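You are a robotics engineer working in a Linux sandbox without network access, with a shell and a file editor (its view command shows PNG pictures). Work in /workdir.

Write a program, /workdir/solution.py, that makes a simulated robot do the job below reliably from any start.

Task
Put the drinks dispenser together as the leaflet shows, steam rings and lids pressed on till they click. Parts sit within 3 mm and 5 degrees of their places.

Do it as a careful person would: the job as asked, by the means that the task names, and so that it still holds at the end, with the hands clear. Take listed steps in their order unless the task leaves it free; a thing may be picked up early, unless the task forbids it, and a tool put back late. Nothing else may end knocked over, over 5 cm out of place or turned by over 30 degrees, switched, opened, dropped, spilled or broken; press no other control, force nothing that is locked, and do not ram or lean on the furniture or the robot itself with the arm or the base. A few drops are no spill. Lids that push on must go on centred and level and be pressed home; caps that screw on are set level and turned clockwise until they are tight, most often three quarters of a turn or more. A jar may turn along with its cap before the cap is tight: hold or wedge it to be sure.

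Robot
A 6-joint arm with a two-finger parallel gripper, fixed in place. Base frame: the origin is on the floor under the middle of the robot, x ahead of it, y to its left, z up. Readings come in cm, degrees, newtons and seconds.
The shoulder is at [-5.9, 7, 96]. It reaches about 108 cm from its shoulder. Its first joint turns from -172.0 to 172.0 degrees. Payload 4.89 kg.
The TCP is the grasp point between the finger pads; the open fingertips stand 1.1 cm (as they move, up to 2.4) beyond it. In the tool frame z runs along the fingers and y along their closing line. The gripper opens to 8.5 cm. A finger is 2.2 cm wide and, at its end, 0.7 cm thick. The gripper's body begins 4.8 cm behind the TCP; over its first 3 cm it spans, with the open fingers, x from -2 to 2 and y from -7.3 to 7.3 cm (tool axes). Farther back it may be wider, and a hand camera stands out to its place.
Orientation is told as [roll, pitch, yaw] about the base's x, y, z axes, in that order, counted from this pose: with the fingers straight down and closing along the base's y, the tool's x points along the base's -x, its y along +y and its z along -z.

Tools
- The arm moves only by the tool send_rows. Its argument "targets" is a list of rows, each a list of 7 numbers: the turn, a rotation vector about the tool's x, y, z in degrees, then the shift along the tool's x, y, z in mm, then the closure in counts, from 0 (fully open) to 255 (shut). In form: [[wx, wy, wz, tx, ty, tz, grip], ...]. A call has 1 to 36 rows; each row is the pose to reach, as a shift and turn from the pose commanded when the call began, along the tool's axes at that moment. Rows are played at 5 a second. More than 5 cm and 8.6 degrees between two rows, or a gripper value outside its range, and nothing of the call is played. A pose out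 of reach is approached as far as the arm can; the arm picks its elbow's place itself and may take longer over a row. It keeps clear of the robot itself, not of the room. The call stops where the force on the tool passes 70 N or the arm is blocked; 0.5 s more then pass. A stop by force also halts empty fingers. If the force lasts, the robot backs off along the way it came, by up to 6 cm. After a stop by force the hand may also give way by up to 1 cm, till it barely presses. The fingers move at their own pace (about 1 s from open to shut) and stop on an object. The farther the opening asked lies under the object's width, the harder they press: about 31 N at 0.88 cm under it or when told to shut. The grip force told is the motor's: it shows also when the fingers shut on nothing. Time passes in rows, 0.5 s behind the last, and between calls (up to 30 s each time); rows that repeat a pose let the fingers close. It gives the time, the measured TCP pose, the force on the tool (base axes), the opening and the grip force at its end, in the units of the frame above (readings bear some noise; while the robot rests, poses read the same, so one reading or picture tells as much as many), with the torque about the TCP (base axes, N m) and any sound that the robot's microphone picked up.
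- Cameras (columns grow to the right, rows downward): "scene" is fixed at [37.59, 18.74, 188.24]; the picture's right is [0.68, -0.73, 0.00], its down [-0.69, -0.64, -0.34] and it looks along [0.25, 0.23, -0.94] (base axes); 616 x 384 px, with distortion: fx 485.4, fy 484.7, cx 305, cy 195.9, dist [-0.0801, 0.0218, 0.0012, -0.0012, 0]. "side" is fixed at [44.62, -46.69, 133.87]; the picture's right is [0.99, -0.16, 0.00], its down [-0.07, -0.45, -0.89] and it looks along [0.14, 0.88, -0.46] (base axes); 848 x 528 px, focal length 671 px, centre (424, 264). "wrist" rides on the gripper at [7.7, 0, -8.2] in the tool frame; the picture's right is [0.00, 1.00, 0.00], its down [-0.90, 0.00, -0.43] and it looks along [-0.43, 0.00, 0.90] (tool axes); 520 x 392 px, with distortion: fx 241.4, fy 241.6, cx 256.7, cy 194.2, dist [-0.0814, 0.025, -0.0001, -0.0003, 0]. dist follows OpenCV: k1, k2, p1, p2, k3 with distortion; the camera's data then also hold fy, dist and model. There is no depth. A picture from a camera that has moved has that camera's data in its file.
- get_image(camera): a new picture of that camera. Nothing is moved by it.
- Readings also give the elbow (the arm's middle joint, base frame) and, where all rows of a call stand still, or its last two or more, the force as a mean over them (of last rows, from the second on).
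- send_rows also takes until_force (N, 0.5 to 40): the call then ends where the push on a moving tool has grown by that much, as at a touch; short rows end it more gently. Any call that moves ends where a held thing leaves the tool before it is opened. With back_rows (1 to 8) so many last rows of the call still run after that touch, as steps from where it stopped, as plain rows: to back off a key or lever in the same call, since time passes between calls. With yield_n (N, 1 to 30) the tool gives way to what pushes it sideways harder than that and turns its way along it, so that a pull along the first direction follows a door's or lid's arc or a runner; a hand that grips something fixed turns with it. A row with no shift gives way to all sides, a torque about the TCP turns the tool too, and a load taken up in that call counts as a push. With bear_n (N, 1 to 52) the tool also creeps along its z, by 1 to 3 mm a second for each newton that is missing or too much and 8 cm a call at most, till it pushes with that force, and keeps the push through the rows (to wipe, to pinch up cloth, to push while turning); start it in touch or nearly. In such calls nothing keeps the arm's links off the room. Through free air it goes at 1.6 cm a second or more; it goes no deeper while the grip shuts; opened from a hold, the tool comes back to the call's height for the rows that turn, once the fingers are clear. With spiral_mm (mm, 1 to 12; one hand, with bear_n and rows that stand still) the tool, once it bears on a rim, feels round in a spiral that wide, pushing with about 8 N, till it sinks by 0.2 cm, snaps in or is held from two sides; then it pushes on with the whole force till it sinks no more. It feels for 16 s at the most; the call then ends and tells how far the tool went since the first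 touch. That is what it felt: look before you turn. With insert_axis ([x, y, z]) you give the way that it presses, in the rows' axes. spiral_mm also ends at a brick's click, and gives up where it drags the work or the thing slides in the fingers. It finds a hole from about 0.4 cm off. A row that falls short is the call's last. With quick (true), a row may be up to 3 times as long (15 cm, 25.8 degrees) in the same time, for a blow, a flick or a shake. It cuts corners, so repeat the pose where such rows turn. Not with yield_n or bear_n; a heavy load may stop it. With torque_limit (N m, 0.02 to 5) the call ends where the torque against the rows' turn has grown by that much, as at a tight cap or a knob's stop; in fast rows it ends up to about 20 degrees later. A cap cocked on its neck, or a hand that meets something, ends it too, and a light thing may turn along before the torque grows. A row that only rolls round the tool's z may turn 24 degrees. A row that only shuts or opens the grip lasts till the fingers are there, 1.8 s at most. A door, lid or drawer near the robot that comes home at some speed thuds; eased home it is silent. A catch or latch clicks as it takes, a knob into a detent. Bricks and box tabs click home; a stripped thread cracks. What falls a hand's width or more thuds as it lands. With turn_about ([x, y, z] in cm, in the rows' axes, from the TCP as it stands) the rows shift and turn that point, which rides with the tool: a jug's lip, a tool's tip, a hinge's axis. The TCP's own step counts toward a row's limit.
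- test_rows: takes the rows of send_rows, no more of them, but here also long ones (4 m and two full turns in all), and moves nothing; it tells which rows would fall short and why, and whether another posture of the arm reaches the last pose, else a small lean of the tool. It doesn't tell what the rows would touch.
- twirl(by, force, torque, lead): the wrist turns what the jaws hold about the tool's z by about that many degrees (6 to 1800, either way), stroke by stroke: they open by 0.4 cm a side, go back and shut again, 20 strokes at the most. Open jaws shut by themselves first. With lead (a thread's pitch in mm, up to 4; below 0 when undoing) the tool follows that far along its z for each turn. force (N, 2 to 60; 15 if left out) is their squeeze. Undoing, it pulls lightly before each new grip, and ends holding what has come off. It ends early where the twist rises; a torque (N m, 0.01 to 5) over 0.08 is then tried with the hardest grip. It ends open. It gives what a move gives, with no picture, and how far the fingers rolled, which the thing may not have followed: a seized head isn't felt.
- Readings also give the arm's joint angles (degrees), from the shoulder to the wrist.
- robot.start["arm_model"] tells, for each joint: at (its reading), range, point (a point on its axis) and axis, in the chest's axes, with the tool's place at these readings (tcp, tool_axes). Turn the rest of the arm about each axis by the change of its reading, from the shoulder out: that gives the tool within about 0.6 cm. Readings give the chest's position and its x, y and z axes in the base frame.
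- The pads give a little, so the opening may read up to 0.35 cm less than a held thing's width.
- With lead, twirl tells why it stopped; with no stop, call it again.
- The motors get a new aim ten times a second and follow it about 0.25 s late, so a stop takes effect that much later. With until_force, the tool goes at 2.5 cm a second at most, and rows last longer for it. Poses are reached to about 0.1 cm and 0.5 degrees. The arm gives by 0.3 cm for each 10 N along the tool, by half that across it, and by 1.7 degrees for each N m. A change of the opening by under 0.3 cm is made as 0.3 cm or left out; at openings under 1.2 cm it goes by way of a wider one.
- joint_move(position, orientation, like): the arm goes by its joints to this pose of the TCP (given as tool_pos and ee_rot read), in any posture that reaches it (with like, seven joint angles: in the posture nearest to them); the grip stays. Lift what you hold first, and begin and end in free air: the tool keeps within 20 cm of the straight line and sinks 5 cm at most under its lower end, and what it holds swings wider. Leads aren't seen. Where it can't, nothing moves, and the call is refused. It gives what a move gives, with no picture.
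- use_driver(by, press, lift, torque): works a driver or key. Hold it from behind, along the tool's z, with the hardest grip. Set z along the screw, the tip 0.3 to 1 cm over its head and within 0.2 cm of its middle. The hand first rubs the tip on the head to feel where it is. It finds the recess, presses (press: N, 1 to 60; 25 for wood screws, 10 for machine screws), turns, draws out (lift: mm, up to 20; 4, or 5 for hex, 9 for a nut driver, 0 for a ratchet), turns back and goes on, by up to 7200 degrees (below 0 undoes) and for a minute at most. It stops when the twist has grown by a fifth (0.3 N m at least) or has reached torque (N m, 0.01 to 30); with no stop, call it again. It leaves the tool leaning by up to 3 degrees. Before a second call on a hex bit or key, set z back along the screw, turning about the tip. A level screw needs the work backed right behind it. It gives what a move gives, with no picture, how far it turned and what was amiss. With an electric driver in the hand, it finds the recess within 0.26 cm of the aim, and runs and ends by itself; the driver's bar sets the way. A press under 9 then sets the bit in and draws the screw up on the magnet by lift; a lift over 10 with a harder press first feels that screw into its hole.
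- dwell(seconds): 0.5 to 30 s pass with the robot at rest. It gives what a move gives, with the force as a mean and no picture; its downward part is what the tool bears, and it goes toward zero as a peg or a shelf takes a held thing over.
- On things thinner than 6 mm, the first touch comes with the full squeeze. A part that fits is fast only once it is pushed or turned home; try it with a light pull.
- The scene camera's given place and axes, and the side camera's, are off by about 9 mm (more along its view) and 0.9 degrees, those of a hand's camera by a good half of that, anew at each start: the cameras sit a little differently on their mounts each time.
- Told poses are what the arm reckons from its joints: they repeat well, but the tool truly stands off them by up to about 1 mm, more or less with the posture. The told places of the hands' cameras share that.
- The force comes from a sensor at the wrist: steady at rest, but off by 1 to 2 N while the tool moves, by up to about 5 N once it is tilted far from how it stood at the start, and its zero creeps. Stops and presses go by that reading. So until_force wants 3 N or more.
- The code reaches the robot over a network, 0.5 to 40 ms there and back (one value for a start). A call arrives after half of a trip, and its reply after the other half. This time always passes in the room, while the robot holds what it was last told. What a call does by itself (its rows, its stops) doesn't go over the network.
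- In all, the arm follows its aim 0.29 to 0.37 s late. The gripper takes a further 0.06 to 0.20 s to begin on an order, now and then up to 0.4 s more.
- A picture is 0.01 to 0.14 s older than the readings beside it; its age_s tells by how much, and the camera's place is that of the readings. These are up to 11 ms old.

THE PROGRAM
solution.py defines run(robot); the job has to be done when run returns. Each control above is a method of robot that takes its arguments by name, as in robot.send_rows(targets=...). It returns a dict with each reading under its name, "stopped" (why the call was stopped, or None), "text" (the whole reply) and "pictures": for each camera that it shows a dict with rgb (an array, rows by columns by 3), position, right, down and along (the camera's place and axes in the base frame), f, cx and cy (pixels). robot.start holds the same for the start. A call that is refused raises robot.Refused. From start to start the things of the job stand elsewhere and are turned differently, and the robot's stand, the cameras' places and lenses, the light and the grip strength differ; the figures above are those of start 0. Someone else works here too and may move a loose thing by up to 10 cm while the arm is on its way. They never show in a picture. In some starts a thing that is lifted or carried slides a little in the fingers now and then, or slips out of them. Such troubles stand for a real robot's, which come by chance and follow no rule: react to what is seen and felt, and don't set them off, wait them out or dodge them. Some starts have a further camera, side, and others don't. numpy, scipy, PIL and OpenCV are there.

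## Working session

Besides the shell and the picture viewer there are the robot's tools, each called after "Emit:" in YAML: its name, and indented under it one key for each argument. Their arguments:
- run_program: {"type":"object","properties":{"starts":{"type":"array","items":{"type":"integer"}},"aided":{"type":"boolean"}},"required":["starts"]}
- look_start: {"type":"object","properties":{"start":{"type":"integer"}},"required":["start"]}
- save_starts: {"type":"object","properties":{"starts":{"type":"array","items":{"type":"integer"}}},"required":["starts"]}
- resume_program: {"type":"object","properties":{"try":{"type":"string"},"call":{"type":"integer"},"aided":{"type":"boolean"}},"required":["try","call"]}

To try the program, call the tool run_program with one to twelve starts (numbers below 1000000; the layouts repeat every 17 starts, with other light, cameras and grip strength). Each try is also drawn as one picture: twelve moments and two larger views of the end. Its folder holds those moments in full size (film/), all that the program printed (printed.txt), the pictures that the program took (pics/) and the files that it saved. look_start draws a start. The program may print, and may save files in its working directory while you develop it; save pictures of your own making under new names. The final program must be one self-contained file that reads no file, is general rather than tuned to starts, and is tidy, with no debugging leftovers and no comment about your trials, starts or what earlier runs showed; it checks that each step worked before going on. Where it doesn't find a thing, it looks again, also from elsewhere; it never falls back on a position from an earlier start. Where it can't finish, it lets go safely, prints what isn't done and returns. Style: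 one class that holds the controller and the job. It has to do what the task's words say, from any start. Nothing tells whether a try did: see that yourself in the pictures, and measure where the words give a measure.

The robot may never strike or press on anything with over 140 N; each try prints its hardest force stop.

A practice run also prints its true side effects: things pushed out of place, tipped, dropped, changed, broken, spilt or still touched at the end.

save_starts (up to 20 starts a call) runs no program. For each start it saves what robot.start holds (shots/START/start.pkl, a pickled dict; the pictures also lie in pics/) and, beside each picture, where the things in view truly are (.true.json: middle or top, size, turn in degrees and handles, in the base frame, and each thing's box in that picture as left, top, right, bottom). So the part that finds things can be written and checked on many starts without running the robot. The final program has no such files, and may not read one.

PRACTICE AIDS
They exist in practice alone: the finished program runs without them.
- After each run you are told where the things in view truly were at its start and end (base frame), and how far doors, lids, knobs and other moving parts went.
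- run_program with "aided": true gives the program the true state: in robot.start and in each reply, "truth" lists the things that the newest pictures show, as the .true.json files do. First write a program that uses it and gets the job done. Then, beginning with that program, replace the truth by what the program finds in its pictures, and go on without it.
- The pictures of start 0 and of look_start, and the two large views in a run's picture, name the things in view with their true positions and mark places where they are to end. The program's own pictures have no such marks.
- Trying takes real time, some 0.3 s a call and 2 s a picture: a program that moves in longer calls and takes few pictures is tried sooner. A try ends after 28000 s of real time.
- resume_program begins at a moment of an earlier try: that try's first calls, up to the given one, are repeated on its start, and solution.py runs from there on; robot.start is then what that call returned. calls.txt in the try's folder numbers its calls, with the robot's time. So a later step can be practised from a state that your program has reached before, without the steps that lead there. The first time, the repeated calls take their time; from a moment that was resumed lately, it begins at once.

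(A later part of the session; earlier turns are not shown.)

```bash
cd /workdir && cat src/d_planning.py
```

```text
# ---------------------------------------------------------------- the leaflet's steps

def lane_steps(shape, colours, y, z, depth, drop=0.0, press=False):
    """Three steps that lower a part into each lane: it enters this deep, and may be let drop the last bit."""
    return [Step(shape, colour, frame(place=[(x, y, z + depth + 2.5), (x, y, z + depth + 0.35), (x, y, z + drop)]),
                 shift(x, y, z), press) for x, colour in zip(LANES, colours)]


def leaflet_steps(flavours):
    """The steps in order. A way and a home are poses of the part in the body's frame."""
    bay = shift(0, BAY_Y, FLOOR_Z)
    return ([Step(PAN, "grey", bay @ frame(place=[(0, -7, 2.2), (0, -1, 1.4), (0, -1, 0.05), (0, 0, 0.05)]), bay, False),
             Step(GRID, "grey", bay @ frame(place=[(0, -9.5, 2.6), (0, -3, 2.3), (0, -3, 1.4)]), bay @ shift(0, 0, 0.9), False)]
            + lane_steps(NOZZLE, ["red"] * 3, HOLE_Y, SHELF_Z - 2.2, 2.2, drop=0.6)
            + lane_steps(FUNNEL, ["white"] * 3, HOLE_Y, SHELF_Z, 1.0)
            + lane_steps(RING, ["blue"] * 3, HOLE_Y, SHELF_Z + 2.8, 0.6, press=True)
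            + lane_steps(CANISTER, flavours, SEAT_Y, TOP_Z, 0.8)
            + lane_steps(STIRRER, ["white"] * 3, SEAT_Y, TOP_Z + 0.3, 6.3, drop=0.5)
            + lane_steps(LID, flavours, SEAT_Y, TOP_Z + 6, 0.6, press=True))


Step = namedtuple("Step", "shape colour way home press")
STAGES = {PAN.name: shift(0, SEAT_Y, RAIL_Z) @ turn(Z, (0, 180)), GRID.name: frame(place=[(7.5 * s, -6, SHELF_Z) for s in SIDES])}
BASES = {GRID.name: PAN, FUNNEL.name: NOZZLE, RING.name: FUNNEL, STIRRER.name: CANISTER, LID.name: CANISTER}


# ---------------------------------------------------------------- grips

PICK_PLAY, RELEASE_PLAY = 1.1, 0.7
BACK_OFF = 6.0
ROOMY = 2.5
WORKABLE = 5.5
ANY_TILT, SOME_TILT = range(-135, 136, 15), (0, 10, -10, 20, -20, 32, -32, 45, -45)


def give_grips(shape, spins, *kinds):
    """Notes the shape's grips: tool poses in its frame, by kind and by the spins that leave the shape the same.

    A kind is a width, frames whose y is the closing line, heights of the pads' lowest corner in those frames,
    tilts about the closing line, and a cost.
    """
    grips = []
    for width, seats, lows, tilts, cost in kinds:
        balls = hand_balls(width + 0.2)
        for seat, low, lean in product(seats, lows, tilts):
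            aside, a = 0.55 * np.clip(lean / 35, -1, 1), np.radians(lean)
            height = low + 0.45 * max(np.cos(a), 0) + (1.1 - abs(aside)) * abs(np.sin(a))
            pose = seat @ shift(height * Z) @ turn(Y, lean) @ frame(FINGERS_DOWN) @ shift(aside, 0, 0.45 - fingertip(width))
            swept = moved(pose @ frame(place=np.outer((0, -1, -2, -4), Z)), balls[:, :3])
            if (distance(shape, swept.reshape(-1, 3)).reshape(4, -1) - balls[:, 3]).min() > 0.03:
                grips.append((pose, width, cost + 0.5 * lows.index(low) + abs(lean) / 90))
    poses, shape.widths, shape.costs = map(np.array, zip(*grips))
    shape.spins = turn(Z, np.arange(spins) * 360 / spins)
    shape.grips = shape.spins @ poses[:, None]


def seats(headings, *places):
    return [shift(x, y, 0) @ turn(Z, yaw) for x, y in places or [(0, 0)] for yaw in headings]


def by_its_ends(length):
    return length, [shift(x, 0, length / 2) @ turn(X, 90) for x in (0, 0.5, -0.5)], (-0.45, -0.15), (0,), 2


give_grips(BODY, 1, (6.36, seats((90, 270), (0, SEAT_Y - 1.5)), (TOP_Z + 0.1,), SOME_TILT[:7], 0))
give_grips(PAN, 1, (3.5, seats((90, 270), (0, -5.9), (0, -5.0)), (0.2,), SOME_TILT, 0))
give_grips(GRID, 2, (5.6, seats([0], (6.8, 0), (7.8, 0)), (-0.55,), (52, 57, 62), 0),
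           (5.6, seats([0], (0, 0), (3, 0), (-3, 0)), (0.2,), SOME_TILT, 0.5))
give_grips(NOZZLE, 24, (2.8, seats([0]), (2.3, 1.9, 1.2), ANY_TILT, 0), (1.7, seats([0]), (0.3, -0.4, -1), ANY_TILT, 1),
           by_its_ends(3.2))
give_grips(FUNNEL, 24, (5.2, seats([0]), (2.0, 2.4), ANY_TILT, 0), (3.6, seats([0]), (-0.3, -1), ANY_TILT, 1), by_its_ends(3.4))
give_grips(RING, 24, (5.2, seats([0]), (0.65, 0.3), ANY_TILT, 0), by_its_ends(1.4))
give_grips(CANISTER, 1, (5.4, seats((90, 270), (0, 0), (0, 2), (0, -2)), (4.6, 5.2, 3.0), ANY_TILT, 0),
           (7.2, seats((0, 180)), (4.0, 5.0), ANY_TILT, 0.9))
give_grips(STIRRER, 24, (1.4, seats([0]), (4.2, 4.6, 3.4), ANY_TILT, 0), (3.8, seats([0]), (0.1,), ANY_TILT, 1.5))
give_grips(LID, 2, (1.0, seats([90]), (1.55,), SOME_TILT, 0), (3.5, seats([0]), (1.55,), SOME_TILT, 0.3),
           (5.4, seats([90]), (0.65,), ANY_TILT, 0.6), (7.2, seats([0]), (0.65,), ANY_TILT, 0.9))


def top_pushes(shape, *kinds):
    """Tool poses with the parted fingertips' lower edges on top of a ring or lid. A kind is an opening and a heading."""
    pushes = [(opening, shift(0, 0, 1.37) @ shape.spins @ turn(Z, yaw) @ turn(Y, lean) @ frame(FINGERS_DOWN)
               @ shift(1.1 * np.sign(lean), 0, -fingertip(opening))) for opening, yaw in kinds for lean in SOME_TILT]
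    widths, grips = map(np.array, zip(*pushes))
    return SimpleNamespace(widths=widths, grips=grips)


RING.pushes = top_pushes(RING, (3.8, 0))
LID.pushes = top_pushes(LID, (3.4, 90), (5.4, 0))

# The parted fingertips' leading corners on the grid's front slat.
GRID.pushes = SimpleNamespace(widths=np.full(4, 7.0), grips=np.array(
    [[shift(0, -2.8, 1.0) @ turn(X, lean) @ turn(Z, 90 * side) @ frame(FINGERS_DOWN) @ shift(1.1 * side, 0, -fingertip(7))
      for side in SIDES] for lean in (12, 20, 30, 40)]))


# ---------------------------------------------------------------- free space

def free_space(room, points, radii, things):
    """For each set of balls, its least gap from the table and the things; what is roomy isn't measured closely."""
    gap = points[..., 2] - radii - room.table.level
    radii = np.broadcast_to(radii, gap.shape)
    low, high = points.reshape(-1, 3).min(0, initial=np.inf), points.reshape(-1, 3).max(0, initial=-np.inf)
    for thing in things:
        centre, reach = middle(thing), thing.shape.radius + ROOMY
        if gap.size and norm(centre - centre.clip(low, high)) < reach + radii.max():
            near = norm(points - centre) < reach + radii
            local, size = moved(inverse(thing.pose), points[near]), radii[near]
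            found = box_distance(thing.shape.bounds[None], local)[:, 0] - size
            close = found < ROOMY
            found[close] = distance(thing.shape, local[close]) - size[close]
            gap[near] = np.minimum(gap[near], found)
    return gap.min(-1, initial=ROOMY)


def clearance(room, poses, opening, things, load=()):
    """For each tool pose, the least gap that hand, arm and load (points in the tool frame) leave."""
    balls = np.concatenate([hand_balls(opening), np.pad(np.reshape(load, (-1, 3)), ((0, 0), (0, 1)))])
    _, *joints = arm_frames(posture(poses, room.shoulder), room.shoulder)
    links = [a + share * (b - a) for a, b, count in zip(joints, joints[1:], (8, 3, 3)) for share in np.linspace(0, 1, count)]
    return np.minimum(free_space(room, moved(poses, balls[:, :3]), balls[:, 3], things),
                      free_space(room, np.stack(links, 1), 5.5, things))


def awkwardness(room, poses):
    """A cost for each tool pose: infinite out of reach, and rising with lean, stretch and roll."""
    q, lean = posture(poses, room.shoulder), angle_between(poses[..., :3, 2], -Z)
    cost = ((lean / 35) ** 2 + np.interp(stretch(q), (76, 80, FULL_STRETCH), (0, 1, 4))
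            + np.interp(np.degrees(abs(q[..., 5])), (138, 160, 170), (0, 0.8, 5)))
    return np.where(reachable(q) & (lean < 66), cost, np.inf)


def backing(pose):
    """The hand's poses as it draws back from a grip."""
    return np.stack([pose @ shift(0, 0, -back) for back in (0, 1, 2.5, BACK_OFF)])


def rising(pose):
    """The way straight down to a pose."""
    return frame(place=np.outer((4, 2, 0.8, 0), Z)) @ pose


def grip_costs(room, shape, way, play, fixed, loose):
    """The cost of each grip for leading a thing along a way of poses, with the hand coming or going at the last.

    Fixed things in the way rule a grip out. Loose ones make it dear, as they have to be put aside first.
    """
    held = line(*way, step=1.5)[:, None, None] @ shape.grips
    free = backing(held[-1])
    cost = np.max([awkwardness(room, poses) for poses in (held[0], held[-1], free[-1])], 0)
    for things, price in ((fixed, np.inf), (loose, 20)):
        gap = np.full(cost.shape, ROOMY)
        for width in np.unique(shape.widths):
            for poses, opening in [(p, min(width + play, FULL_OPENING)) for p in free] + [(p, width) for p in held[::-1]]:
                left = np.isfinite(cost) & (gap > 0.05) & (shape.widths == width)[:, None]
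                if left.any():
                    gap[left] = np.minimum(gap[left], clearance(room, poses[left], opening, things))
        cost = cost + np.where(gap > 0.05, 2 * np.maximum(0.7 - gap, 0) + 0.2 * (ROOMY - gap), price)
    return cost


def in_the_way(room, way, grip, opening, things, shape=None):
    """The things that the hand, or the shape that it leads, would touch along a way."""
    poses = line(*way, step=1.0)
    hand = np.concatenate([poses @ grip, backing(way[-1] @ grip)])
    swept = moved(poses, shape.rim[::3] + 0.5 * Z).reshape(1, -1, 3) if shape else np.zeros((1, 0, 3))
    floor = clearance(room, hand, opening, []).min()
    return [thing for thing in things if clearance(room, hand, opening, [thing]).min() < min(0.05, floor)
            or distance(thing.shape, moved(inverse(thing.pose), swept[0])).min(initial=np.inf) < 0.8]


# ---------------------------------------------------------------- moves

def parking_places(room, shape, things, rests):
    """Poses at rest on free places that are easy to reach. The long parts go on the empty body."""
    if shape.name in STAGES:
        return [room.body.pose @ place for place in STAGES[shape.name] for _ in rests]
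    spots = lattice((*room.table.low, 0), (*room.table.high, 0), 2)
    spots = spots[(inset(room.table, spots) > 6) & (norm(spots[:, :2] - room.shoulder[:2]) < 95)]
    spots[:, 2] = support(room.table, spots)
    gap = inset(room.table, spots) - 2
    if any(thing.shape in (PAN, GRID) for thing in room.loose):
        gap = np.minimum(gap, box_distance(block(22, (-20, 0), 9)[None], moved(inverse(room.body.pose), spots))[:, 0] + 3)
    for thing in things:
        above = moved(inverse(thing.pose), spots + np.multiply.outer((0.5, 8, 16, 24), Z)[:, None])
        if thing.shape is BOARD:
            gap = np.minimum(gap, abs((abs(above[0, :, :2]) - BOARD.bounds[1, :2]).max(1)) + 1.5)
        else:
            gap = np.minimum(gap, box_distance(thing.shape.bounds[None], above)[..., 0].min(0) - 2 * (thing is room.body))
    merit = np.minimum(gap, 8) - 0.25 * np.maximum(abs(norm(spots[:, :2] - room.shoulder[:2]) - 66) - 10, 0)
    merit[gap < 4.5] = -np.inf
    places, upright = [], [thing for thing in things if thing.shape is not BOARD]
    for _ in range(3):
        if not np.isfinite(merit.max(initial=-np.inf)):
            break
        spot = spots[merit.argmax()]
        merit[norm(spots - spot) < 10] = -np.inf
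        for rest in rests:
            for yaw in [0] if shape.round and abs(rest[2, 2]) > 0.99 else range(0, 360, 45):
                pose = turn(Z, yaw) @ rest @ shift(-shape.middle * (1, shape is not CANISTER, 1))
                pose = shift(spot - moved(pose, shape.rim)[:, 2].min() * Z) @ pose
                rim = moved(pose, shape.rim)
                foot = rim[rim[:, 2] < spot[2] + 1.2]
                if ((support(room.table, spot + 1.2 * (foot - spot)) == spot[2]).all()
                        and overlap(SimpleNamespace(shape=shape, pose=pose), upright, 1.2) == 0):
                    places.append(pose)
    return places


def choose_move(room, part, way=None, barred=()):
    """The next move that brings the part nearer to the end of its way: straight there, or to a parking place.

    Without a way the part is just put aside. Grips near the barred tool poses are shunned.
    """
    shape, fixed, loose = part.shape, without(room.fixed, part), without(room.loose, part)
    start = grip_costs(room, shape, rising(part.pose), PICK_PLAY, fixed, loose) + shape.costs[:, None]
    for pose in barred:
        apart = untwist((inverse(pose) @ part.pose @ shape.grips).reshape(-1, 4, 4)).reshape(*start.shape, 6)
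        start[(norm(apart[..., :3]) < 1.5) & (norm(apart[..., 3:]) < 0.4)] += 4
    ways = [way]
    costs = [np.full(start.shape, np.inf) if way is None else grip_costs(room, shape, way, RELEASE_PLAY, fixed, loose)]
    totals = np.array([(start.min(1) + costs[0].min(1)).min()])
    for rests in (shape.rests[:1], shape.rests[1:]):
        if totals.min() > 9 and np.isfinite(start.min()):
            for place in parking_places(room, shape, fixed + loose, rests):
                ways.append(rising(place))
                costs.append(grip_costs(room, shape, ways[-1], PICK_PLAY, fixed + loose, []))
            best = np.array(costs).min(2)
            hops = (best[:, None] + best + shape.costs).min(2) + 5
            ahead = np.concatenate([[0], hops[1:, 0]])
            totals = (start.min(1) + best).min(1) + (0 if way is None else np.minimum(ahead, (hops + ahead).min(1)))
            if np.isfinite(totals.min()):
                break
    if not np.isfinite(totals.min()):
        return None
    goal = totals.argmin()
    kind = (start.min(1) + costs[goal].min(1)).argmin()
    rolls = [posture(pose @ shape.grips[kind], room.shoulder)[:, 5] for pose in (part.pose, ways[goal][-1])]
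    pairs = start[kind][:, None] + costs[goal][kind] + 0.1 * abs(rolls[0][:, None] - rolls[1])
    if shape is STIRRER and goal == 0:
        pairs += 3 * (np.subtract.outer(np.arange(24), np.arange(24)) % 6 > 0)
    first, last = np.unravel_index(pairs.argmin(), pairs.shape)
    grip, width, spin = shape.grips[kind, first], shape.widths[kind], shape.spins[last] @ inverse(shape.spins[first])
    blockers = (in_the_way(room, rising(part.pose), grip, width + PICK_PLAY, loose)
                + in_the_way(room, ways[goal] @ spin, grip, width + RELEASE_PLAY, loose, shape))
    return SimpleNamespace(grip=grip, width=width, spin=spin, way=ways[goal] @ spin, final=goal == 0, blockers=blockers,
                           cost=totals.min())


def working_cost(room, pose, steps):
    """How hard the hardest of the steps would be with the body at this pose."""
    fixed, worst = without(room.fixed, room.body) + [put(room.body, pose)], 0
    for step in steps:
        way = pose @ np.concatenate([[shift(0, 0, max(18 - step.way[0, 2, 3], 0)) @ step.way[0]], step.way])
        costs = grip_costs(room, step.shape, way, RELEASE_PLAY, fixed, []).min(1)
        if step.shape is GRID:
            staged = [grip_costs(room, GRID, rising(place), PICK_PLAY, fixed, []).min(1) for place in pose @ STAGES[GRID.name]]
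            costs = np.maximum(costs, np.min(staged, 0))
        worst = max(worst, costs.min())
        if worst == np.inf:
            break
    return worst


def can_slide(room, pose):
    """Whether the body can slide to this pose past all fixed things, and stays well on the table."""
    swept = moved(line(room.body.pose, pose, step=2), along_box(block(12, 8.3, (0.7, 0.7)), 1)[:, 0])
    if inset(room.table, swept[-1]).min() < 3:
        return False
    gap = np.min([distance(thing.shape, moved(inverse(thing.pose), swept.reshape(-1, 3))).reshape(len(swept), -1).min(1)
                  for thing in without(room.fixed, room.body)] + [np.full(len(swept), ROOMY)], 0)
    return gap.min() > min(0.6, gap[0] - 0.1)


def body_move(room, steps):
    """A move that brings the body to where the arm can work on it, a short one if that will do.

    Gives None if there is no need or no way.
    """
    body, fixed = room.body, without(room.fixed, room.body)
    hardest = [steps[i] for i in (0, 1, 11, 13)]
    least, move = working_cost(room, body.pose, hardest) - 1, None
    for span, yaws in ((3, range(-24, 25, 8)), (27, range(-135, 136, 15))):
        moves = np.array([(*place, yaw) for place in lattice((-span, -span, 0), (span, span, 0), 3) for yaw in yaws])
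        poses = frame(place=moves[:, :3]) @ body.pose @ turn(Z, moves[:, 3])
        reach = norm(moved(poses, np.array([(0, -13, 0), (0, 4, 0)]))[..., :2] - room.shoulder[:2])
        brink = np.maximum(8 - inset(room.table, moved(poses, corners(BODY.bounds))).min(1), 0)
        order = np.argsort(np.maximum(abs(reach - 66) - 10, 0).sum(1) + 2 * brink + 0.2 * norm(moves * (1, 1, 1, 0.2)))
        for pose in islice(filter(partial(can_slide, room), poses[order]), 60):
            if least < WORKABLE:
                return move
            way, cost = np.array([body.pose, pose]), working_cost(room, pose, hardest)
            if cost < least:
                costs = np.maximum(*(grip_costs(room, BODY, w, PICK_PLAY, fixed, []) for w in (way, way[::-1])))
                costs += BODY.costs[:, None] + awkwardness(room, line(*way)[:, None, None] @ BODY.grips).max(0)
                if np.isfinite(costs.min()):
                    least, grip = cost, BODY.grips[costs.argmin(), 0]
                    move = SimpleNamespace(grip=grip, width=BODY.widths[0], way=way,
                                           blockers=in_the_way(room, way, grip, FULL_OPENING, room.loose, BODY))
    return move


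def route(room, start, end, opening, things, load=()):
    """The legs of a free way between two tool poses, as low as it may be, or None."""
    best, best_margin = None, -np.inf
    cruise = room.table.level + 12 if norm(end[:2, 3] - start[:2, 3]) > 6 else -np.inf
    for (leave, come), draw_in, rise in product(((0, 0), (5, 0), (0, 5), (5, 5)), (0, 14, -2), (0, 4, 8, 13, 18, 24, 31, 39)):
        poses = np.array([start, start @ shift(0, 0, -leave), end @ shift(0, 0, -come), end])
        ends = posture(poses, room.shoulder)
        vias, heights = ends[1:3].copy(), poses[1:3, 2, 3]
        vias[:, 2] += np.maximum(max(heights.min(), cruise) + rise - heights, 0)
        limit = np.sqrt(np.maximum(stretch(ends[[0, 3]]).clip(79 - min(draw_in, 0)) ** 2 - vias[:, 2] ** 2, 0))
        vias[:, 1] = np.minimum(np.maximum(vias[:, 1] - draw_in, np.minimum(vias[:, 1], 30)), limit)
        stops = np.concatenate([ends[:2], vias, ends[2:]])
        if stretch(stops[1:]).max() > max(FULL_STRETCH + 0.2, stretch(stops[0]) + 0.01):
            continue
        legs = [arm_frames(np.linspace(a, b, 100), room.shoulder)[0] for a, b in zip(stops, stops[1:]) if norm(a - b) > 1e-6]
        if not legs:
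            return []
        path = np.concatenate(legs)
        travel = np.concatenate([[0], np.cumsum(np.dot((1, 0.15), gaps(path)))])
        kept = np.searchsorted(travel, np.linspace(0, travel[-1], int(travel[-1] / 1.2) + 2)).clip(0, len(path) - 1)
        gap, travel = clearance(room, path[kept], opening, things, load), travel[kept]
        needed = np.minimum(gap[0] + 0.15 * travel, gap[-1] + 0.15 * (travel[-1] - travel)).clip(None, ROOMY) - 0.3
        margin = (gap - needed).min()
        if margin >= 0:
            return legs
        if margin > best_margin and gap.min() > min(0.6, gap[0], gap[-1]) - 0.08:
            best, best_margin = legs, margin
    return best


def viewpoints(room, start, place, away, count, things):
    """Free tool poses that look at the place from sides as different as may be, in a handy order."""
    azimuth, elevation = np.array(list(product(range(0, 360, 20), (82, 68, 54, 42)))).T
    level, up = bearing(azimuth), np.radians(elevation)[:, None]
    rays = np.cos(up) * level + np.sin(up) * Z
    ahead = -np.cos(up - 0.2) * level - np.sin(up - 0.2) * Z
    right = np.cross(Z, -level)
    poses = frame(np.stack([right, np.cross(ahead, right), ahead], -1), place + away * rays) @ inverse(CAMERA_MOUNT)
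    cost = 0.3 * awkwardness(room, poses)
    cost[clearance(room, poses, FULL_OPENING, things) < 2] = np.inf
    around = place + lattice((-1.5, -1.5, 0), (1.5, 1.5, 0), 1.5)
    tall = [thing for thing in things if thing.shape in (BODY, LEAFLET, CANISTER) and norm(middle(thing) - place) > 3]
    for i in np.flatnonzero(np.isfinite(cost)):
        cost[i] += 4 * hidden(SimpleNamespace(pose=poses[i] @ CAMERA_MOUNT), around, tall).mean()
    rolls, roll, chosen = posture(poses, room.shoulder)[:, 5], posture(start, room.shoulder)[5], []
    apart = np.full(len(poses), 90.0)
    while len(chosen) < count and np.isfinite(cost.min()):
        chosen.append(np.argmin(cost + np.maximum(45 - apart, 0) / 12 + abs(rolls - roll) / count))
        cost[chosen[-1]], apart = np.inf, np.minimum(apart, angle_between(rays, rays[chosen[-1]]))
    chosen.sort(key=lambda i: rolls[i])
    return poses[chosen[::-1] if chosen and abs(rolls[chosen[-1]] - roll) < abs(rolls[chosen[0]] - roll) else chosen]
```

```bash
cd /workdir && cat dev/w2.py dev/lib.py dev/q5.py dev/trace.py dev/build.py; ls runs | tail -25
```

```text
from lib import *
from sheet import P
def vs(run,calls):
    s=pickle.load(open(f'/workdir/runs/{run}/state0.pkl','rb')); out=[]
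    for c in calls:
        f=P(run,c); p=json.load(open(f[:-3]+'json')); p['rgb']=cv2.imread(f)[:,:,::-1]; v=make_view(p,8.5,s['correction']); classify(v,s['gains']); sharpen(v,s['blur']); out.append(v)
    return out
if __name__=='__main__':
  I=[]
  for run,calls,true in (('028_start61',range(69,80,2),(89.2,33.5,76.4)),('028_start61',(69,71),(89.2,33.5,76.4)),('028_start65',range(70,81,2),(68.6,28.8,77.6)),('028_start65',(70,72),(68.6,28.8,77.6)),('028_start51',range(58,69,2),(77.1,30.5,81.7)),('028_start51',range(70,94,2),(77.1,30.5,81.7))):
    R=state(run,0); V=vs(run,calls); O=[t for t in R.fixed+R.loose if t.shape not in (BOARD,PAN)]; t0=time.time(); true=np.array(true)
    F=search(PAN,'grey',V,O,R.table,true[:2]-20,true[:2]+20,1); t1=time.time()
    if not F: print(run,'none',t1-t0); continue
    a=F[0]; W=best_views(V,middle(a),O,6); b=shake(a,W,O,R.table)
    print(run,len(V),*[f'| m{t.match:.2f} e{t.evidence:.1f} {middle(t)-true} tilt{tilt(t):.0f}' for t in (a,b)],round(t1-t0),round(time.time()-t1))
    I+=[draw(v,[b],O,size=380) for v in W[:2]]
  sheet(I,4)
import build,pickle,glob,json,time,sys
open('/tmp/_sol.py','w').write(build.source())
exec(compile(build.source(),'/tmp/_sol.py','exec'))
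from sheet import sheet
np.set_printoptions(precision=2,suppress=True,linewidth=170)
def data(n): return pickle.load(open(glob.glob(f'/workdir/runs/01[01]_start{n}/data.pkl')[0],'rb'))
def truth(n): return json.load(open(f'/workdir/shots/{n}/pics/000_scene.true.json'))['things']
def thing(shape,pose,colour=None): return SimpleNamespace(shape=shape,pose=pose,colour=colour)
def draw(view,things,others=[],size=None,gamma=.75,margin=12,scale=1):
    pts=[]
    for t in things:
        e=outline(t.shape,moved(inverse(t.pose),view.pose[None,:3,3])[0]); P=moved(t.pose,e[:,0]); u=project(view,P)
        k=pick(view.clear,u)&~hidden(view,P,things+others); pts.append(u[k])
    u=np.concatenate(pts+[np.zeros((0,2))]); im=view.rgb[:,:,::-1].astype(np.uint8).copy()
    if size and len(u):
        lo,hi=u.min(0),u.max(0); ce=(lo+hi)/2; s=size/((hi-lo).max()+margin); A=np.array([[s,0,size/2-s*ce[0]],[0,s,size/2-s*ce[1]]]); wh=(size,size)
    elif size: return np.zeros((size,size,3),np.uint8)
    else: A=np.array([[scale,0,0],[0,scale,0.]]); wh=(int(520*scale),int(392*scale))
    im=cv2.warpAffine(im,A,wh,flags=cv2.INTER_CUBIC); im=(255*(im/255.)**gamma).astype(np.uint8)
    for p in u@A[:,:2].T+A[:,2]: cv2.circle(im,tuple((p*16).astype(int).tolist()),13,(255,0,255),-1,cv2.LINE_AA,4)
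    return im
def pp(T): return np.r_[T[:3,3],Rotation.from_matrix(T[:3,:3]).as_euler('xyz',degrees=True)].round(2)
PAL=dict(table=(150,220,220),board=(60,120,150),grey=(90,90,90),white=(255,255,255),blue=(255,80,0),brown=(140,0,140),red=(0,0,255),orange=(0,150,255),green=(0,200,0))
def classimg(v):
    im=np.full(v.rgb.shape,(200,200,0),np.uint8)
    for k,c in PAL.items(): im[v.colours&(1<<list(COLOURS).index(k))>0]=c
    im[~v.clear]=0; return im
SH={s.name:s for s in (BODY,PAN,GRID,NOZZLE,FUNNEL,RING,CANISTER,STIRRER,LID,LEAFLET,BOARD,HOLDER)}
def kept(run):
    out=[]; f=open(glob.glob('/workdir/runs/'+run+'/views.pkl')[0],'rb')
    while True:
        try: d=pickle.load(f)
        except EOFError: return out
        d=SimpleNamespace(**d); d.things=[thing(SH[a],p,c) for a,c,p in d.things]; d.room=[thing(SH[a],p,c) for a,c,p in d.room]; out.append(d)
def vw(d):
    V=[make_view(p,w,d.correction) for p,w in d.views]
    for v in V: classify(v,d.gains); sharpen(v,d.blur)
    return V
def oth(d,t): return [o for o in d.room if o.shape is not BOARD and (o.shape is not t.shape or norm(middle(o)-middle(t))>2)]
_mv=make_view
def make_view(p,w,c):
    v=_mv(p,w,c); v.rgb=np.asarray(p['rgb'],np.float32); return v
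def state(run,i):
    d=pickle.load(open(glob.glob(f'/workdir/runs/{run}/state{i}.pkl')[0],'rb')); g=lambda x: SimpleNamespace(**{**x,'shape':SH[x['shape']]})
    R=SimpleNamespace(fixed=[g(x) for x in d['fixed']],loose=[g(x) for x in d['loose']],table=d['table'],shoulder=d['shoulder']); R.body=R.fixed[0]; R.table.boards=[t for t in R.fixed if t.shape is BOARD]; R.flavours=d['flavours']
    return R
def topmap(R,extra=[],out='/tmp/a.png',sc=6):
    im=np.full((int(170*sc),int(150*sc),3),255,np.uint8); f=lambda p: np.int32(np.stack([(p[...,0]+20)*sc,(125-p[...,1])*sc],-1))
    g=lattice((-20,-45,0),(130,125,0),1); k=inset(R.table,g)>0
    for p in f(g[k]): cv2.circle(im,tuple(p.tolist()),4,(200,235,245),-1)
    for r in (40,60,80,100): cv2.circle(im,tuple(f(R.shoulder).tolist()),r*sc,(180,180,180),1)
    for t,c in [(t,(0,0,0)) for t in R.fixed]+[(t,(255,0,0)) for t in R.loose]+[(t,(0,0,255)) for t in extra]:
        for p in f(moved(t.pose,t.shape.edges[:,0])): cv2.circle(im,tuple(p.tolist()),1,c,-1)
    cv2.imwrite(out,im)
def pics(run,first,count,i=0):
    d=glob.glob(f'/workdir/runs/{run}')[0]; s=pickle.load(open(d+f'/state{i}.pkl','rb')); out=[]
    for f in sorted(glob.glob(d+'/pics/*wrist.png'),key=lambda p:int(p.split('/')[-1].split('_')[0]))[1+first:1+first+count]:
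        p=json.load(open(f[:-3]+'json')); p['rgb']=cv2.imread(f)[:,:,::-1]; v=make_view(p,8.5,s['correction']); classify(v,s['gains']); sharpen(v,s['blur']); out.append(v)
    return out
from lib import *
src=open('p1.py').read(); exec(src[src.index('def tp('):src.index("if __name__")])
for run in sys.argv[1:]:
    R=state(run,0); body=R.body; t00=time.time(); S=leaflet_steps(R.flavours); out=f'work{working_cost(R,body.pose,[S[i] for i in (0,1,11,13)]):.0f}'
    m=body_move(R,S)
    if m:
        for b in m.blockers: out+='['+b.shape.name[:4]+do(R,b,None)+']'
        out+=f' BODY{pp(inverse(body.pose)@m.way[-1])[[0,1,5]]}{tp(R,body.pose@m.grip)}'; old=put(body,body.pose); body.pose=m.way[-1]; topmap(R,[old])
    for st in S:
        cands=[t for t in R.loose if t.shape is st.shape and t.colour==st.colour]
        if not cands: out+=f' {st.shape.name}:NONE'; continue
        part=cands[0]; o=do(R,part,body.pose@st.way); out+=f' {st.shape.name.split()[-1][:3]}:'+o if len(o)>1 or o>'3' else ''
        R.loose=without(R.loose,part)
        if st.shape is GRID: out+=f'push{grip_costs(R,GRID.pushes,body.pose@st.home@frame(place=[(0,0,0),(0,-3,0)]),0,R.fixed,R.loose).min():.0f}'
        part.pose=body.pose@st.home
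        if st.press: c=grip_costs(R,st.shape.pushes,shift(.6*Z)@part.pose[None].repeat(2,0),0,R.fixed,R.loose); out+=f' p{c.min():.0f}w{st.shape.pushes.widths[c.min(1).argmin()]}'
        R.fixed.append(part)
    print(run,f'{time.time()-t00:.0f}s',out,flush=True)


# ---- development tracing
import resource, json, os, pickle, time, traceback
np.set_printoptions(precision=2, suppress=True, linewidth=200)
CFG = json.load(open('/workdir/dev/cfg.json'))
_S = SimpleNamespace(calls=0, pics=0, job=None, truth=[], n=0, t0=time.time(), notes=[])
_SH = {s.name: s for s in (BODY, PAN, GRID, NOZZLE, FUNNEL, RING, CANISTER, STIRRER, LID, LEAFLET, BOARD, HOLDER)}
def log(*a):
    with open('log.txt', 'a') as f: print(f"{_S.job.reply['t']:6.1f} c{_S.calls}", *a, file=f)
def pp(T): return np.r_[T[:3, 3], Rotation.from_matrix(T[:3, :3]).as_euler('xyz', degrees=True)].round(2)
def nm(t): return t.shape.name.split()[-1]
def err(t):
    c = [np.array(x['centre']) - middle(t) for x in _S.truth if nm(t) in x['name']]
    c = min(c, key=norm, default=None)
    return '' if c is None or norm(c) > 2.5 else f'true{c}'
def show(tag, views, things):
    os.makedirs('dbg', exist_ok=True)
    for view in views[:2]:
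        _S.n += 1; im = cv2.resize(np.uint8(255 * (view.source[0]['rgb'][:, :, ::-1] / 255) ** .75), None, fx=2, fy=2, interpolation=cv2.INTER_CUBIC)
        for t, c in zip(things, [(255, 0, 255), (0, 255, 255), (0, 255, 0)]):
            e = outline(t.shape, moved(inverse(t.pose), view.pose[None, :3, 3])[0]); P = moved(t.pose, e[:, 0]); u = project(view, P)
            k = pick(view.clear, u) & ~hidden(view, P, [t] + [o for o in _S.job.covers() if o.shape is not t.shape or norm(middle(o) - middle(t)) > 2])
            for p in 2 * u[k] + .5: cv2.circle(im, tuple((p * 16).astype(int).tolist()), 14, c, -1, cv2.LINE_AA, 4)
        cv2.imwrite(f'dbg/{_S.n:03}_{tag}.jpg', im)
    return f'#{_S.n}'
def keep(tag, views, things, **more):
    if CFG.get('keep') and len(views) == 1:
        with open('views.pkl', 'ab') as f: pickle.dump(dict(tag=tag, n=_S.n, views=[v.source for v in views], correction=_S.job.correction, gains=_S.job.gains, blur=_S.job.blur, things=[(t.shape.name, t.colour, t.pose) for t in things], room=[(t.shape.name, t.colour, t.pose) for t in _S.job.things], truth=_S.truth, **more), f)
class Spy:
    def __init__(s, robot): s.r, s.start, s.Refused = robot, robot.start, robot.Refused
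    def get_image(s, **k):
        _S.calls += 1; r = s.r.get_image(**k); _S.truth = r.get('truth', []); _S.truth = _S.truth.get('things', []) if isinstance(_S.truth, dict) else _S.truth; return r
    def send_rows(s, **k):
        _S.calls += 1
        if getattr(_S, 'drop', None) is not None and _S.job.held and len(k['targets']) > 6:
            n = min(_S.drop, len(k['targets']) - 3); _S.drop = None; rows = [list(x) for x in k['targets'][:n + 3]]
            for x in rows[n:]: x[6] = max(x[6] - 70, 0)
            r = s.r.send_rows(targets=rows); log('DROP', nm(_S.job.held), n, r['tool_pos'], 'thud' in r['text']); r['text'] += ' left the tool'; r['stopped'] = 'x'; _S.notes.append('D'); return r
        try: r = s.r.send_rows(**k)
        except s.Refused as e: log('REFUSED', e); raise
        extra = [l for l in r['text'].split('\n') if l.split(':')[0] not in ('t', 'tool_pos', 'ee_rot', 'ft_force', 'moment', 'gripper_width', 'gripper_force', 'joint angles', 'elbow', 'chest position', 'chest axes', 'truth', "joints allow a turn about the tool's z of") and l.strip()]
        if extra and (r['stopped'] or any(w in ' '.join(extra) for w in ('heard', 'reach')) or 'bear_n' in k): log('   >', {a: b for a, b in k.items() if a in ('until_force', 'bear_n')}, ' | '.join(extra).replace('the force on the tool changed by as much as was asked', 'touch').split('; the commanded')[0][:330], np.array(r['ft_force']))
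        return r
def wrap(name):
    def deco(f):
        old = getattr(Assembler, name); setattr(Assembler, name, lambda self, *a, **k: f(self, partial(old, self), *a, **k))
    return deco
_make_view = make_view
def make_view(p, w, c):
    v = _make_view(p, w, c); v.source = (p, w); return v
@wrap('refit')
def _(j, old, t, views):
    r = old(t, views)
    if not getattr(_S, 'quiet', 0):
        log(' refit', nm(t), f'v{len(views)} m{r.match:.2f} e{r.evidence:.1f} g{judge(put(r, r.pose), views, j.covers(t), by_colour=False).match:.2f}', 'flat' if r.flat else f'tilt{tilt(r):.0f}', middle(r) - middle(t), err(r), show('refit_' + nm(t), views, [r]) if (len(views) == 1 or r.match < .5) and not getattr(_S, 'all', 0) else ''); keep('refit', views, [r])
    return r
@wrap('locate')
def _(j, old, t, *a):
    _S.part = t; r = old(t, *a); log(' located', nm(t), f'm{t.match:.2f}', middle(t), f'tilt{tilt(t):.0f}', err(t)); return r
@wrap('refit_body')
def _(j, old, views):
    a = j.room.body.pose; r = old(views); log(' body', len(views), pp(inverse(a) @ r.pose)[[0, 1, 2, 5]], f'm{r.match:.2f} e{r.evidence:.1f}'); return r
@wrap('sight_hold')
def _(j, old):
    t = j.held; a = t.in_hand; v = old(); m = put(t, t.in_hand); m0 = put(t, a)
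    log(' hold', nm(t), f'm{judge(put(t, t.pose), v, [], by_colour=False).match:.2f} w{j.width}', middle(m) - middle(m0), np.degrees(untwist(t.in_hand @ inverse(a))[3:]), err(t), err(put(t, j.pose @ a)).replace('true', 'was'), err(j.room.body).replace('true', 'body'), show('hold_' + nm(t), v, [t, j.room.body])); keep('hold', v, [t, j.room.body], tool=j.pose, before=a); return v
@wrap('steady')
def _(j, old):
    a = untwist(inverse(j.aim) @ j.pose); old(); b = untwist(inverse(j.aim) @ j.pose)
    if CFG.get('verbose') or norm(b[:3]) > .08: log(f' steady {norm(a[:3]):.2f}/{np.degrees(norm(a[3:])):.2f} -> {norm(b[:3]):.2f}/{np.degrees(norm(b[3:])):.2f}')
@wrap('can_follow')
def _(j, old, way):
    r = old(way)
    if not r: P = np.concatenate([line(*way, step=1.0), backing(way[-1])]); log(' cannot follow', awkwardness(j.room, P).max(), [(nm(t), round(float(c), 2)) for t in without(j.things, j.held) if (c := clearance(j.room, P, j.width, [t]).min()) < 0])
    return r
@wrap('feel')
def _(j, old, *p, **k):
    r = old(*p, **k)
    if k.get('step') == .1 and not j.held: g = next(t for t in j.room.loose if t.shape is GRID); log(' PROUD', round((inverse(j.pose) @ j.room.body.pose @ g.step.home @ shift(0, -2.8, 0.92))[2, 3] - fingertip(7), 2), f'lean{angle_between(j.pose[:3, 2], -Z):.0f}')
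    if r > .15: log(f' feel short {r:.2f}', p[-1][:3, 3] - j.pose[:3, 3])
    return r
@wrap('lead_in')
def _(j, old, step, way):
    r = old(step, way); log(' lead_in', r, 'tool-way', (j.pose[:3, 3] - way[-1][:3, 3]) @ j.room.body.pose[:3, :3]); return r
@wrap('seat_offset')
def _(j, old, *a):
    r = old(*a); log(' seat', pp(r)[[0, 1, 5]]); return r
@wrap('grasp')
def _(j, old, t, m):
    T = t.pose @ m.grip; log('grasp', nm(t), t.colour, f"final={getattr(m, 'final', 0)} cost{getattr(m, 'cost', 0):.1f} w{m.width} lean{angle_between(T[:3, 2], -Z):.0f} phi{angle_between(m.grip[:3, 2], -Z):.0f} st{stretch(posture(T, j.room.shoulder)):.0f}"); old(t, m); log(' width', j.width)
@wrap('is_home')
def _(j, old, t, step):
    r = old(t, step); o = inverse(j.room.body.pose @ step.home) @ t.pose
    if norm(o[:3, 3]) < 3 and not np.allclose(o, getattr(_S, 'o', 0)): log(' home?', r, pp(o))
    _S.o = o; return r
def pack(j, steps):
    T = j.things; f = lambda t: dict(shape=t.shape.name, colour=t.colour, pose=t.pose, flat=getattr(t, 'flat', False), match=getattr(t, 'match', 0), step=next((i for i, s in enumerate(steps) if s is getattr(t, 'step', None)), None), seated=any(t is s for s in j.seated), clicked=any(t is s for s in j.seated))
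    return dict(fixed=[f(t) for t in j.room.fixed], loose=[f(t) for t in j.room.loose], table=j.room.table, correction=j.correction, gains=j.gains, blur=j.blur, flavours=j.flavours, opening=j.opening, calls=_S.calls, shoulder=j.room.shoulder, scene={k: v for k, v in j.robot.start['pictures']['scene'].items() if k != 'rgb'})
_steps = leaflet_steps
def leaflet_steps(f):
    _S.steps = _steps(f); j = _S.job
    for t in j.things:
        if isinstance(getattr(t, 'step', None), int): t.step = _S.steps[t.step]
    return _S.steps
@wrap('take_stock')
def _(j, old):
    if CFG.get('resume'):
        d = pickle.load(open(CFG['resume'], 'rb')); g = lambda x: SimpleNamespace(**{'clicked': x['seated'], **x, 'shape': _SH[x['shape']], 'pose': twist(untwist(x['pose']))})
        j.room.fixed, j.room.loose, j.room.table = [g(x) for x in d['fixed']], [g(x) for x in d['loose']], d['table']; j.room.body = j.room.fixed[0]; j.room.table.boards = [t for t in j.room.fixed if t.shape is BOARD]
        j.seated = [t for t in j.room.fixed if t.seated]; j.correction, j.gains, j.flavours, j.opening, _S.calls = d['correction'], d['gains'], d['flavours'], d['opening'], d['calls']; j.blur = d['blur']; return True
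    r = old(); log('stock', r, pp(j.correction), *[f'{nm(t)}:{getattr(t, "match", 0):.2f}' + (f't{tilt(t):.0f}' if tilt(t) > 3 else '') for t in j.things]); return r
@wrap('bring_body_in_reach')
def _(j, old, steps, lift):
    if j.seated: return True
    try: r = old(steps, lift)
    except RuntimeError as e: log('!!', e); _S.notes.append(f'body:{e}'); raise
    log('body in reach', r); return r
@wrap('work_on')
def _(j, old, step):
    i = next(i for i, s in enumerate(_S.steps) if s is step)
    if i >= CFG.get('stop', 20): raise KeyboardInterrupt
    if not os.path.exists(f'state{i}.pkl'): pickle.dump(pack(j, _S.steps), open(f'state{i}.pkl', 'wb'))
    log(f'== step {i} {step.shape.name} real{time.time() - _S.t0:.0f}'); _S.tries = getattr(_S, 'tries', 0) + 1
    try: r = old(step)
    except RuntimeError as e:
        log('!!', e); _S.notes.append(f'{i}:{e}')
        if len(_S.notes) > CFG.get('errors', 99): raise KeyboardInterrupt
        raise
    return r
@wrap('fetch')
def _(j, old, t, way=None):
    r = old(t, way); _S.rng = getattr(_S, 'rng', None) or np.random.default_rng(int(abs(j.room.body.pose[0, 3]) * 1000))
    if _S.rng.random() < CFG.get('drop', 0) and _S.notes.count('D') < 7: _S.drop = int(_S.rng.integers(0, 8))
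    return r
@wrap('press_on')
def _(j, old, t):
    r = old(t); log(' press', r); return r
@wrap('follow_neighbours')
def _(j, old, t, views):
    a = [(o, middle(o), o.match) for o in j.room.loose]; _S.quiet = True; old(t, views); _S.quiet = False
    for o, p, m in a:
        if norm(middle(o) - p) > .5 or (o.match == 0) > (m == 0): log(' neighbour', nm(o), middle(o) - p, f'm{o.match:.2f}', err(o))
@wrap('look_over')
def _(j, old):
    _S.quiet = False; _S.all = True; n = len(j.seated); old(); _S.all = False; log('look_over', n, len(j.seated))
_run = run
def run(robot):
    spy = Spy(robot)
    if CFG.get('resume'):
        d = pickle.load(open(CFG['resume'], 'rb')); spy.start = dict(robot.start); spy.start['arm_model'] = dict(point=[d['shoulder'] - robot.start['chest position']]); spy.start['pictures'] = dict(scene=d['scene'])
    init = Assembler.__init__
    def start(self, r): _S.job = self; init(self, r)
    Assembler.__init__ = start
    try: _run(spy)
    except KeyboardInterrupt: print('ABORT')
    except Exception: print(traceback.format_exc()[-900:])
    print(f"t{_S.job.reply['t']:.0f} real{time.time() - _S.t0:.0f} cpu{time.process_time():.0f} rss{resource.getrusage(0).ru_maxrss // 1024}", '; '.join(n for n in _S.notes if n != 'D').replace('the part ', '')[:400])
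import glob,sys
def source(): return ''.join(open(f).read() for f in sorted(glob.glob('/workdir/src/*.py')))
if __name__=='__main__':
    extra=''.join(open(f).read() for f in sys.argv[1:])
    open('/workdir/solution.py','w').write(source()+extra)
026_start20
026_start22
026_start29
026_start32
027_start34
027_start35
027_start37
027_start38
027_start39
027_start40
027_start41
027_start43
027_start46
027_start49
027_start50
028_start51
028_start52
028_start53
028_start54
028_start58
028_start59
028_start61
028_start62
028_start64
028_start65
```

```bash
cd /workdir && grep -n -E "DROP|!!|== step|located|grasp" runs/028_start64/log.txt | tail -70 | cut -c1-170; echo; grep -n -E "DROP|!!|== step|located|grasp" runs/028_start61/log.txt | head -20 | cut -c1-170; cat dev/p1.py | head -30
```

```text
93: 914.5 c455 == step 1 drip grid real1116
95: 922.0 c460  located grid m0.71 [66.11 39.95 86.19] tilt0 true[0.09 0.05 0.01]
96: 922.0 c460 grasp grid grey final=True cost6.5 w5.6 lean52 phi52 st72
112: 978.6 c486 == step 2 nozzle real1172
113: 978.6 c486 grasp nozzle red final=True cost1.2 w2.8 lean15 phi15 st75
123:1012.7 c502 == step 3 nozzle real1204
124:1012.7 c502 grasp nozzle red final=True cost0.6 w2.8 lean0 phi0 st75
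136:1047.0 c519 == step 4 nozzle real1233
137:1047.0 c519 grasp nozzle red final=True cost0.5 w2.8 lean0 phi0 st70
148:1080.7 c536 == step 5 funnel real1262
149:1080.7 c536 grasp funnel white final=True cost0.3 w5.2 lean0 phi0 st62
159:1110.2 c552 == step 6 funnel real1294
160:1110.2 c552 grasp funnel white final=True cost0.4 w5.2 lean0 phi0 st66
163:1125.8 c561 DROP funnel 3 [79.4, 22.22, 98.96] True
164:1127.8 c561 !! the part slipped out
173:1162.1 c582  located funnel m0.76 [79.21 21.51 76.65] tilt0 true[ 0.09 -0.11  0.05]
174:1162.1 c582 == step 6 funnel real1335
175:1162.1 c582 grasp funnel white final=True cost0.4 w5.2 lean0 phi0 st66
186:1193.4 c599 == step 7 funnel real1367
187:1193.4 c599 grasp funnel white final=True cost2.9 w5.2 lean30 phi30 st78
191:1209.3 c608 DROP funnel 0 [102.19, 23.49, 90.6] False
192:1210.7 c608 !! the part slipped out
201:1242.6 c629  located funnel m0.76 [102.99  22.62  75.65] tilt0 true[ 0.11 -0.12  0.05]
202:1242.6 c629 == step 7 funnel real1413
203:1242.6 c629 grasp funnel white final=True cost2.8 w5.2 lean30 phi30 st77
206:1258.3 c638 DROP funnel 7 [91.06, 30.4, 98.96] True
207:1261.2 c638 !! the part slipped out
216:1293.7 c659  located funnel m0.61 [101.43  22.14  76.19] tilt72 true[ 0.07 -0.04  0.01]
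217:1293.7 c659 == step 7 funnel real1463
219:1301.0 c663  located funnel m0.52 [101.4   22.12  76.24] tilt71 true[ 0.1  -0.02 -0.04]
220:1301.0 c663 grasp funnel white final=False cost11.2 w5.2 lean24 phi90 st79
223:1321.9 c672 DROP funnel 3 [94.57, 21.89, 85.3] False
224:1323.8 c672 !! the part slipped out
234:1355.3 c693  located funnel m0.53 [57.52 52.16 78.83] tilt70 
235:1355.3 c693 == step 7 funnel real1532
240:1388.0 c706 !! part not found
247:1424.6 c714 == step 7 funnel real1609
250:1548.4 c774  located funnel m0.32 [73.71 64.35 91.29] tilt72 
251:1548.4 c774 grasp funnel white final=True cost5.1 w5.2 lean46 phi45 st79
254:1560.8 c778 !! the part isn't where it was
261:1576.0 c787 == step 7 funnel real1751
264:1593.1 c799 !! part not found
271:1608.3 c807 == step 7 funnel real1774
274:1731.2 c867  located funnel m0.37 [62.59 46.25 88.58] tilt136 true[-0.09  0.35 -1.18]
275:1731.2 c867 grasp funnel white final=False cost14.9 w3.6 lean16 phi120 st64
278:1760.2 c876 !! no hold on the part
285:1773.1 c885 == step 7 funnel real1914
288:1796.1 c897 !! part not found
295:1822.2 c905 == step 7 funnel real1954
298:1949.0 c965  located funnel m0.38 [57.31 52.28 88.72] tilt132 true[ 0.19  0.22 -1.32]
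299:1949.0 c965 grasp funnel white final=False cost14.5 w3.6 lean12 phi120 st67
303:1978.3 c974 !! no hold on the part
310:1991.0 c983 == step 7 funnel real2099
313:2009.8 c995 !! part not found
320:2033.3 c1003 == step 7 funnel real2135
323:2097.2 c1039  located funnel m0.42 [51.24 59.63 92.01] tilt102 
324:2097.2 c1039 grasp funnel white final=True cost5.1 w5.2 lean57 phi45 st45
326:2117.2 c1048 !! no hold on the part
333:2132.4 c1057 == step 7 funnel real2210
336:2151.2 c1069 !! part not found
343:2170.3 c1077 == step 7 funnel real2239
346:2285.9 c1137  located funnel m0.25 [85.55 76.93 76.15] tilt99 
347:2285.9 c1137 !! no grip on the part
354:2300.9 c1145 == step 7 funnel real2349
356:2308.9 c1151 !! part not found
363:2321.9 c1159 == step 7 funnel real2364
366:2439.9 c1219  located funnel m0.30 [84.95 76.39 76.67] tilt95 
367:2439.9 c1219 !! no grip on the part
374:2458.3 c1227 == step 7 funnel real2496
376:2466.1 c1233 !! part not found

4:  54.1 c38 == step 0 drip pan real126
6:  88.1 c42  located pan m0.66 [92.41 33.95 75.64] tilt0 true[ 0.09 -0.15  0.06]
7:  88.1 c42 grasp pan grey final=True cost2.5 w3.5 lean10 phi10 st75
10: 101.8 c50 DROP pan 2 [78.99, 29.26, 95.06] False
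11: 103.7 c50 !! the part slipped out
16: 132.3 c67  located pan m0.51 [89.2  33.56 75.64] tilt0 true[-0.   -0.06  0.76]
17: 132.3 c67 == step 0 drip pan real200
20: 156.4 c79  located pan m0.43 [89.26 33.66 75.64] tilt0 true[-0.06 -0.16  0.76]
21: 156.4 c79 !! no grip on the part
24: 163.4 c83 == step 0 drip pan real231
26: 170.1 c87  located pan m0.49 [89.45 33.72 75.64] tilt0 true[-0.25 -0.22  0.76]
27: 170.1 c87 !! no grip on the part
30: 178.5 c91 == step 0 drip pan real247
32: 185.1 c95  located pan m0.48 [89.43 33.75 75.64] tilt0 true[-0.23 -0.25  0.76]
33: 185.1 c95 !! no grip on the part
36: 193.4 c99 == step 0 drip pan real262
38: 200.0 c103  located pan m0.48 [89.44 33.74 75.64] tilt0 true[-0.24 -0.24  0.76]
39: 200.0 c103 !! no grip on the part
42: 208.2 c107 == step 0 drip pan real279
44: 214.8 c111  located pan m0.48 [89.42 33.74 75.64] tilt0 true[-0.22 -0.24  0.76]
from t11 import *
import os
def W(n):
    f=f'known/room{n}.pkl'; K=known_of(n)
    if not os.path.exists(f): pickle.dump(SimpleNamespace(table=find_table(prep(n),K[0]),shoulder=np.array([6,0,96.])),open(f,'wb'))
    R=pickle.load(open(f,'rb')); R.body=K[0]; R.fixed=[t for t in K if t.shape in (BODY,LEAFLET,BOARD)]; R.loose=without(K,*R.fixed); R.table.boards=[t for t in K if t.shape is BOARD]
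    for t in K:
        if t.shape is GRID: t.pose=[x for x in true_things(n) if x.shape is GRID][0].pose
    g=[t for t in K if t.shape is GRID][0]; b=min([t for t in K if t.shape is BOARD],key=lambda t:norm(middle(t)-middle(g))); b.pose=g.pose@shift(0,-.2,-1)
    H=[thing(HOLDER,b.pose@shift(p),'board') for p in HOLDER_PLACES]; R.fixed+=H; K+=H
    return R,K
def tp(R,T):
    q=posture(T,R.shoulder); return f'l{angle_between(T[:3,2],-Z):.0f}'+(f's{stretch(q):.0f}' if stretch(q)>78 else '')
def do(R,part,way):
    out=''
    for k in range(6):
        m=choose_move(R,part,way); fx,lo=without(R.fixed,part),without(R.loose,part)
        if m is None:
            a=grip_costs(R,part.shape,rising(part.pose),PICK_PLAY,fx,lo).min()
            return out+'FAIL'+('pick' if not np.isfinite(a) else '')
        if m.blockers: out+='['+m.blockers[0].shape.name[:4]+do(R,m.blockers[0],None)+']'; continue
        load=moved(inverse(m.grip),some(part.shape.rim,120))
        r=route(R,rising(part.pose)[0]@m.grip,m.way[0]@m.grip,m.width,fx+lo,load)
        out+=f'{m.cost:.0f}'+(f"({tp(R,part.pose@m.grip)}>{tp(R,m.way[-1]@m.grip)})" if m.cost>6 else '')+('' if r else 'NOROUTE')+('' if m.final else f'P{norm(m.way[-1][:2,3]-(6,0)):.0f};')
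        part.pose=m.way[-1]
        if m.final or way is None: return out
    return out+'LOOP'
if __name__=='__main__':
  for n in map(int,sys.argv[1:]):
    R,K=W(n); body=K[0]; t00=time.time(); S=leaflet_steps(FLAVOURS); out=f'work{working_cost(R,body.pose,[S[i] for i in (0,1,11,13)]):.0f}'
```

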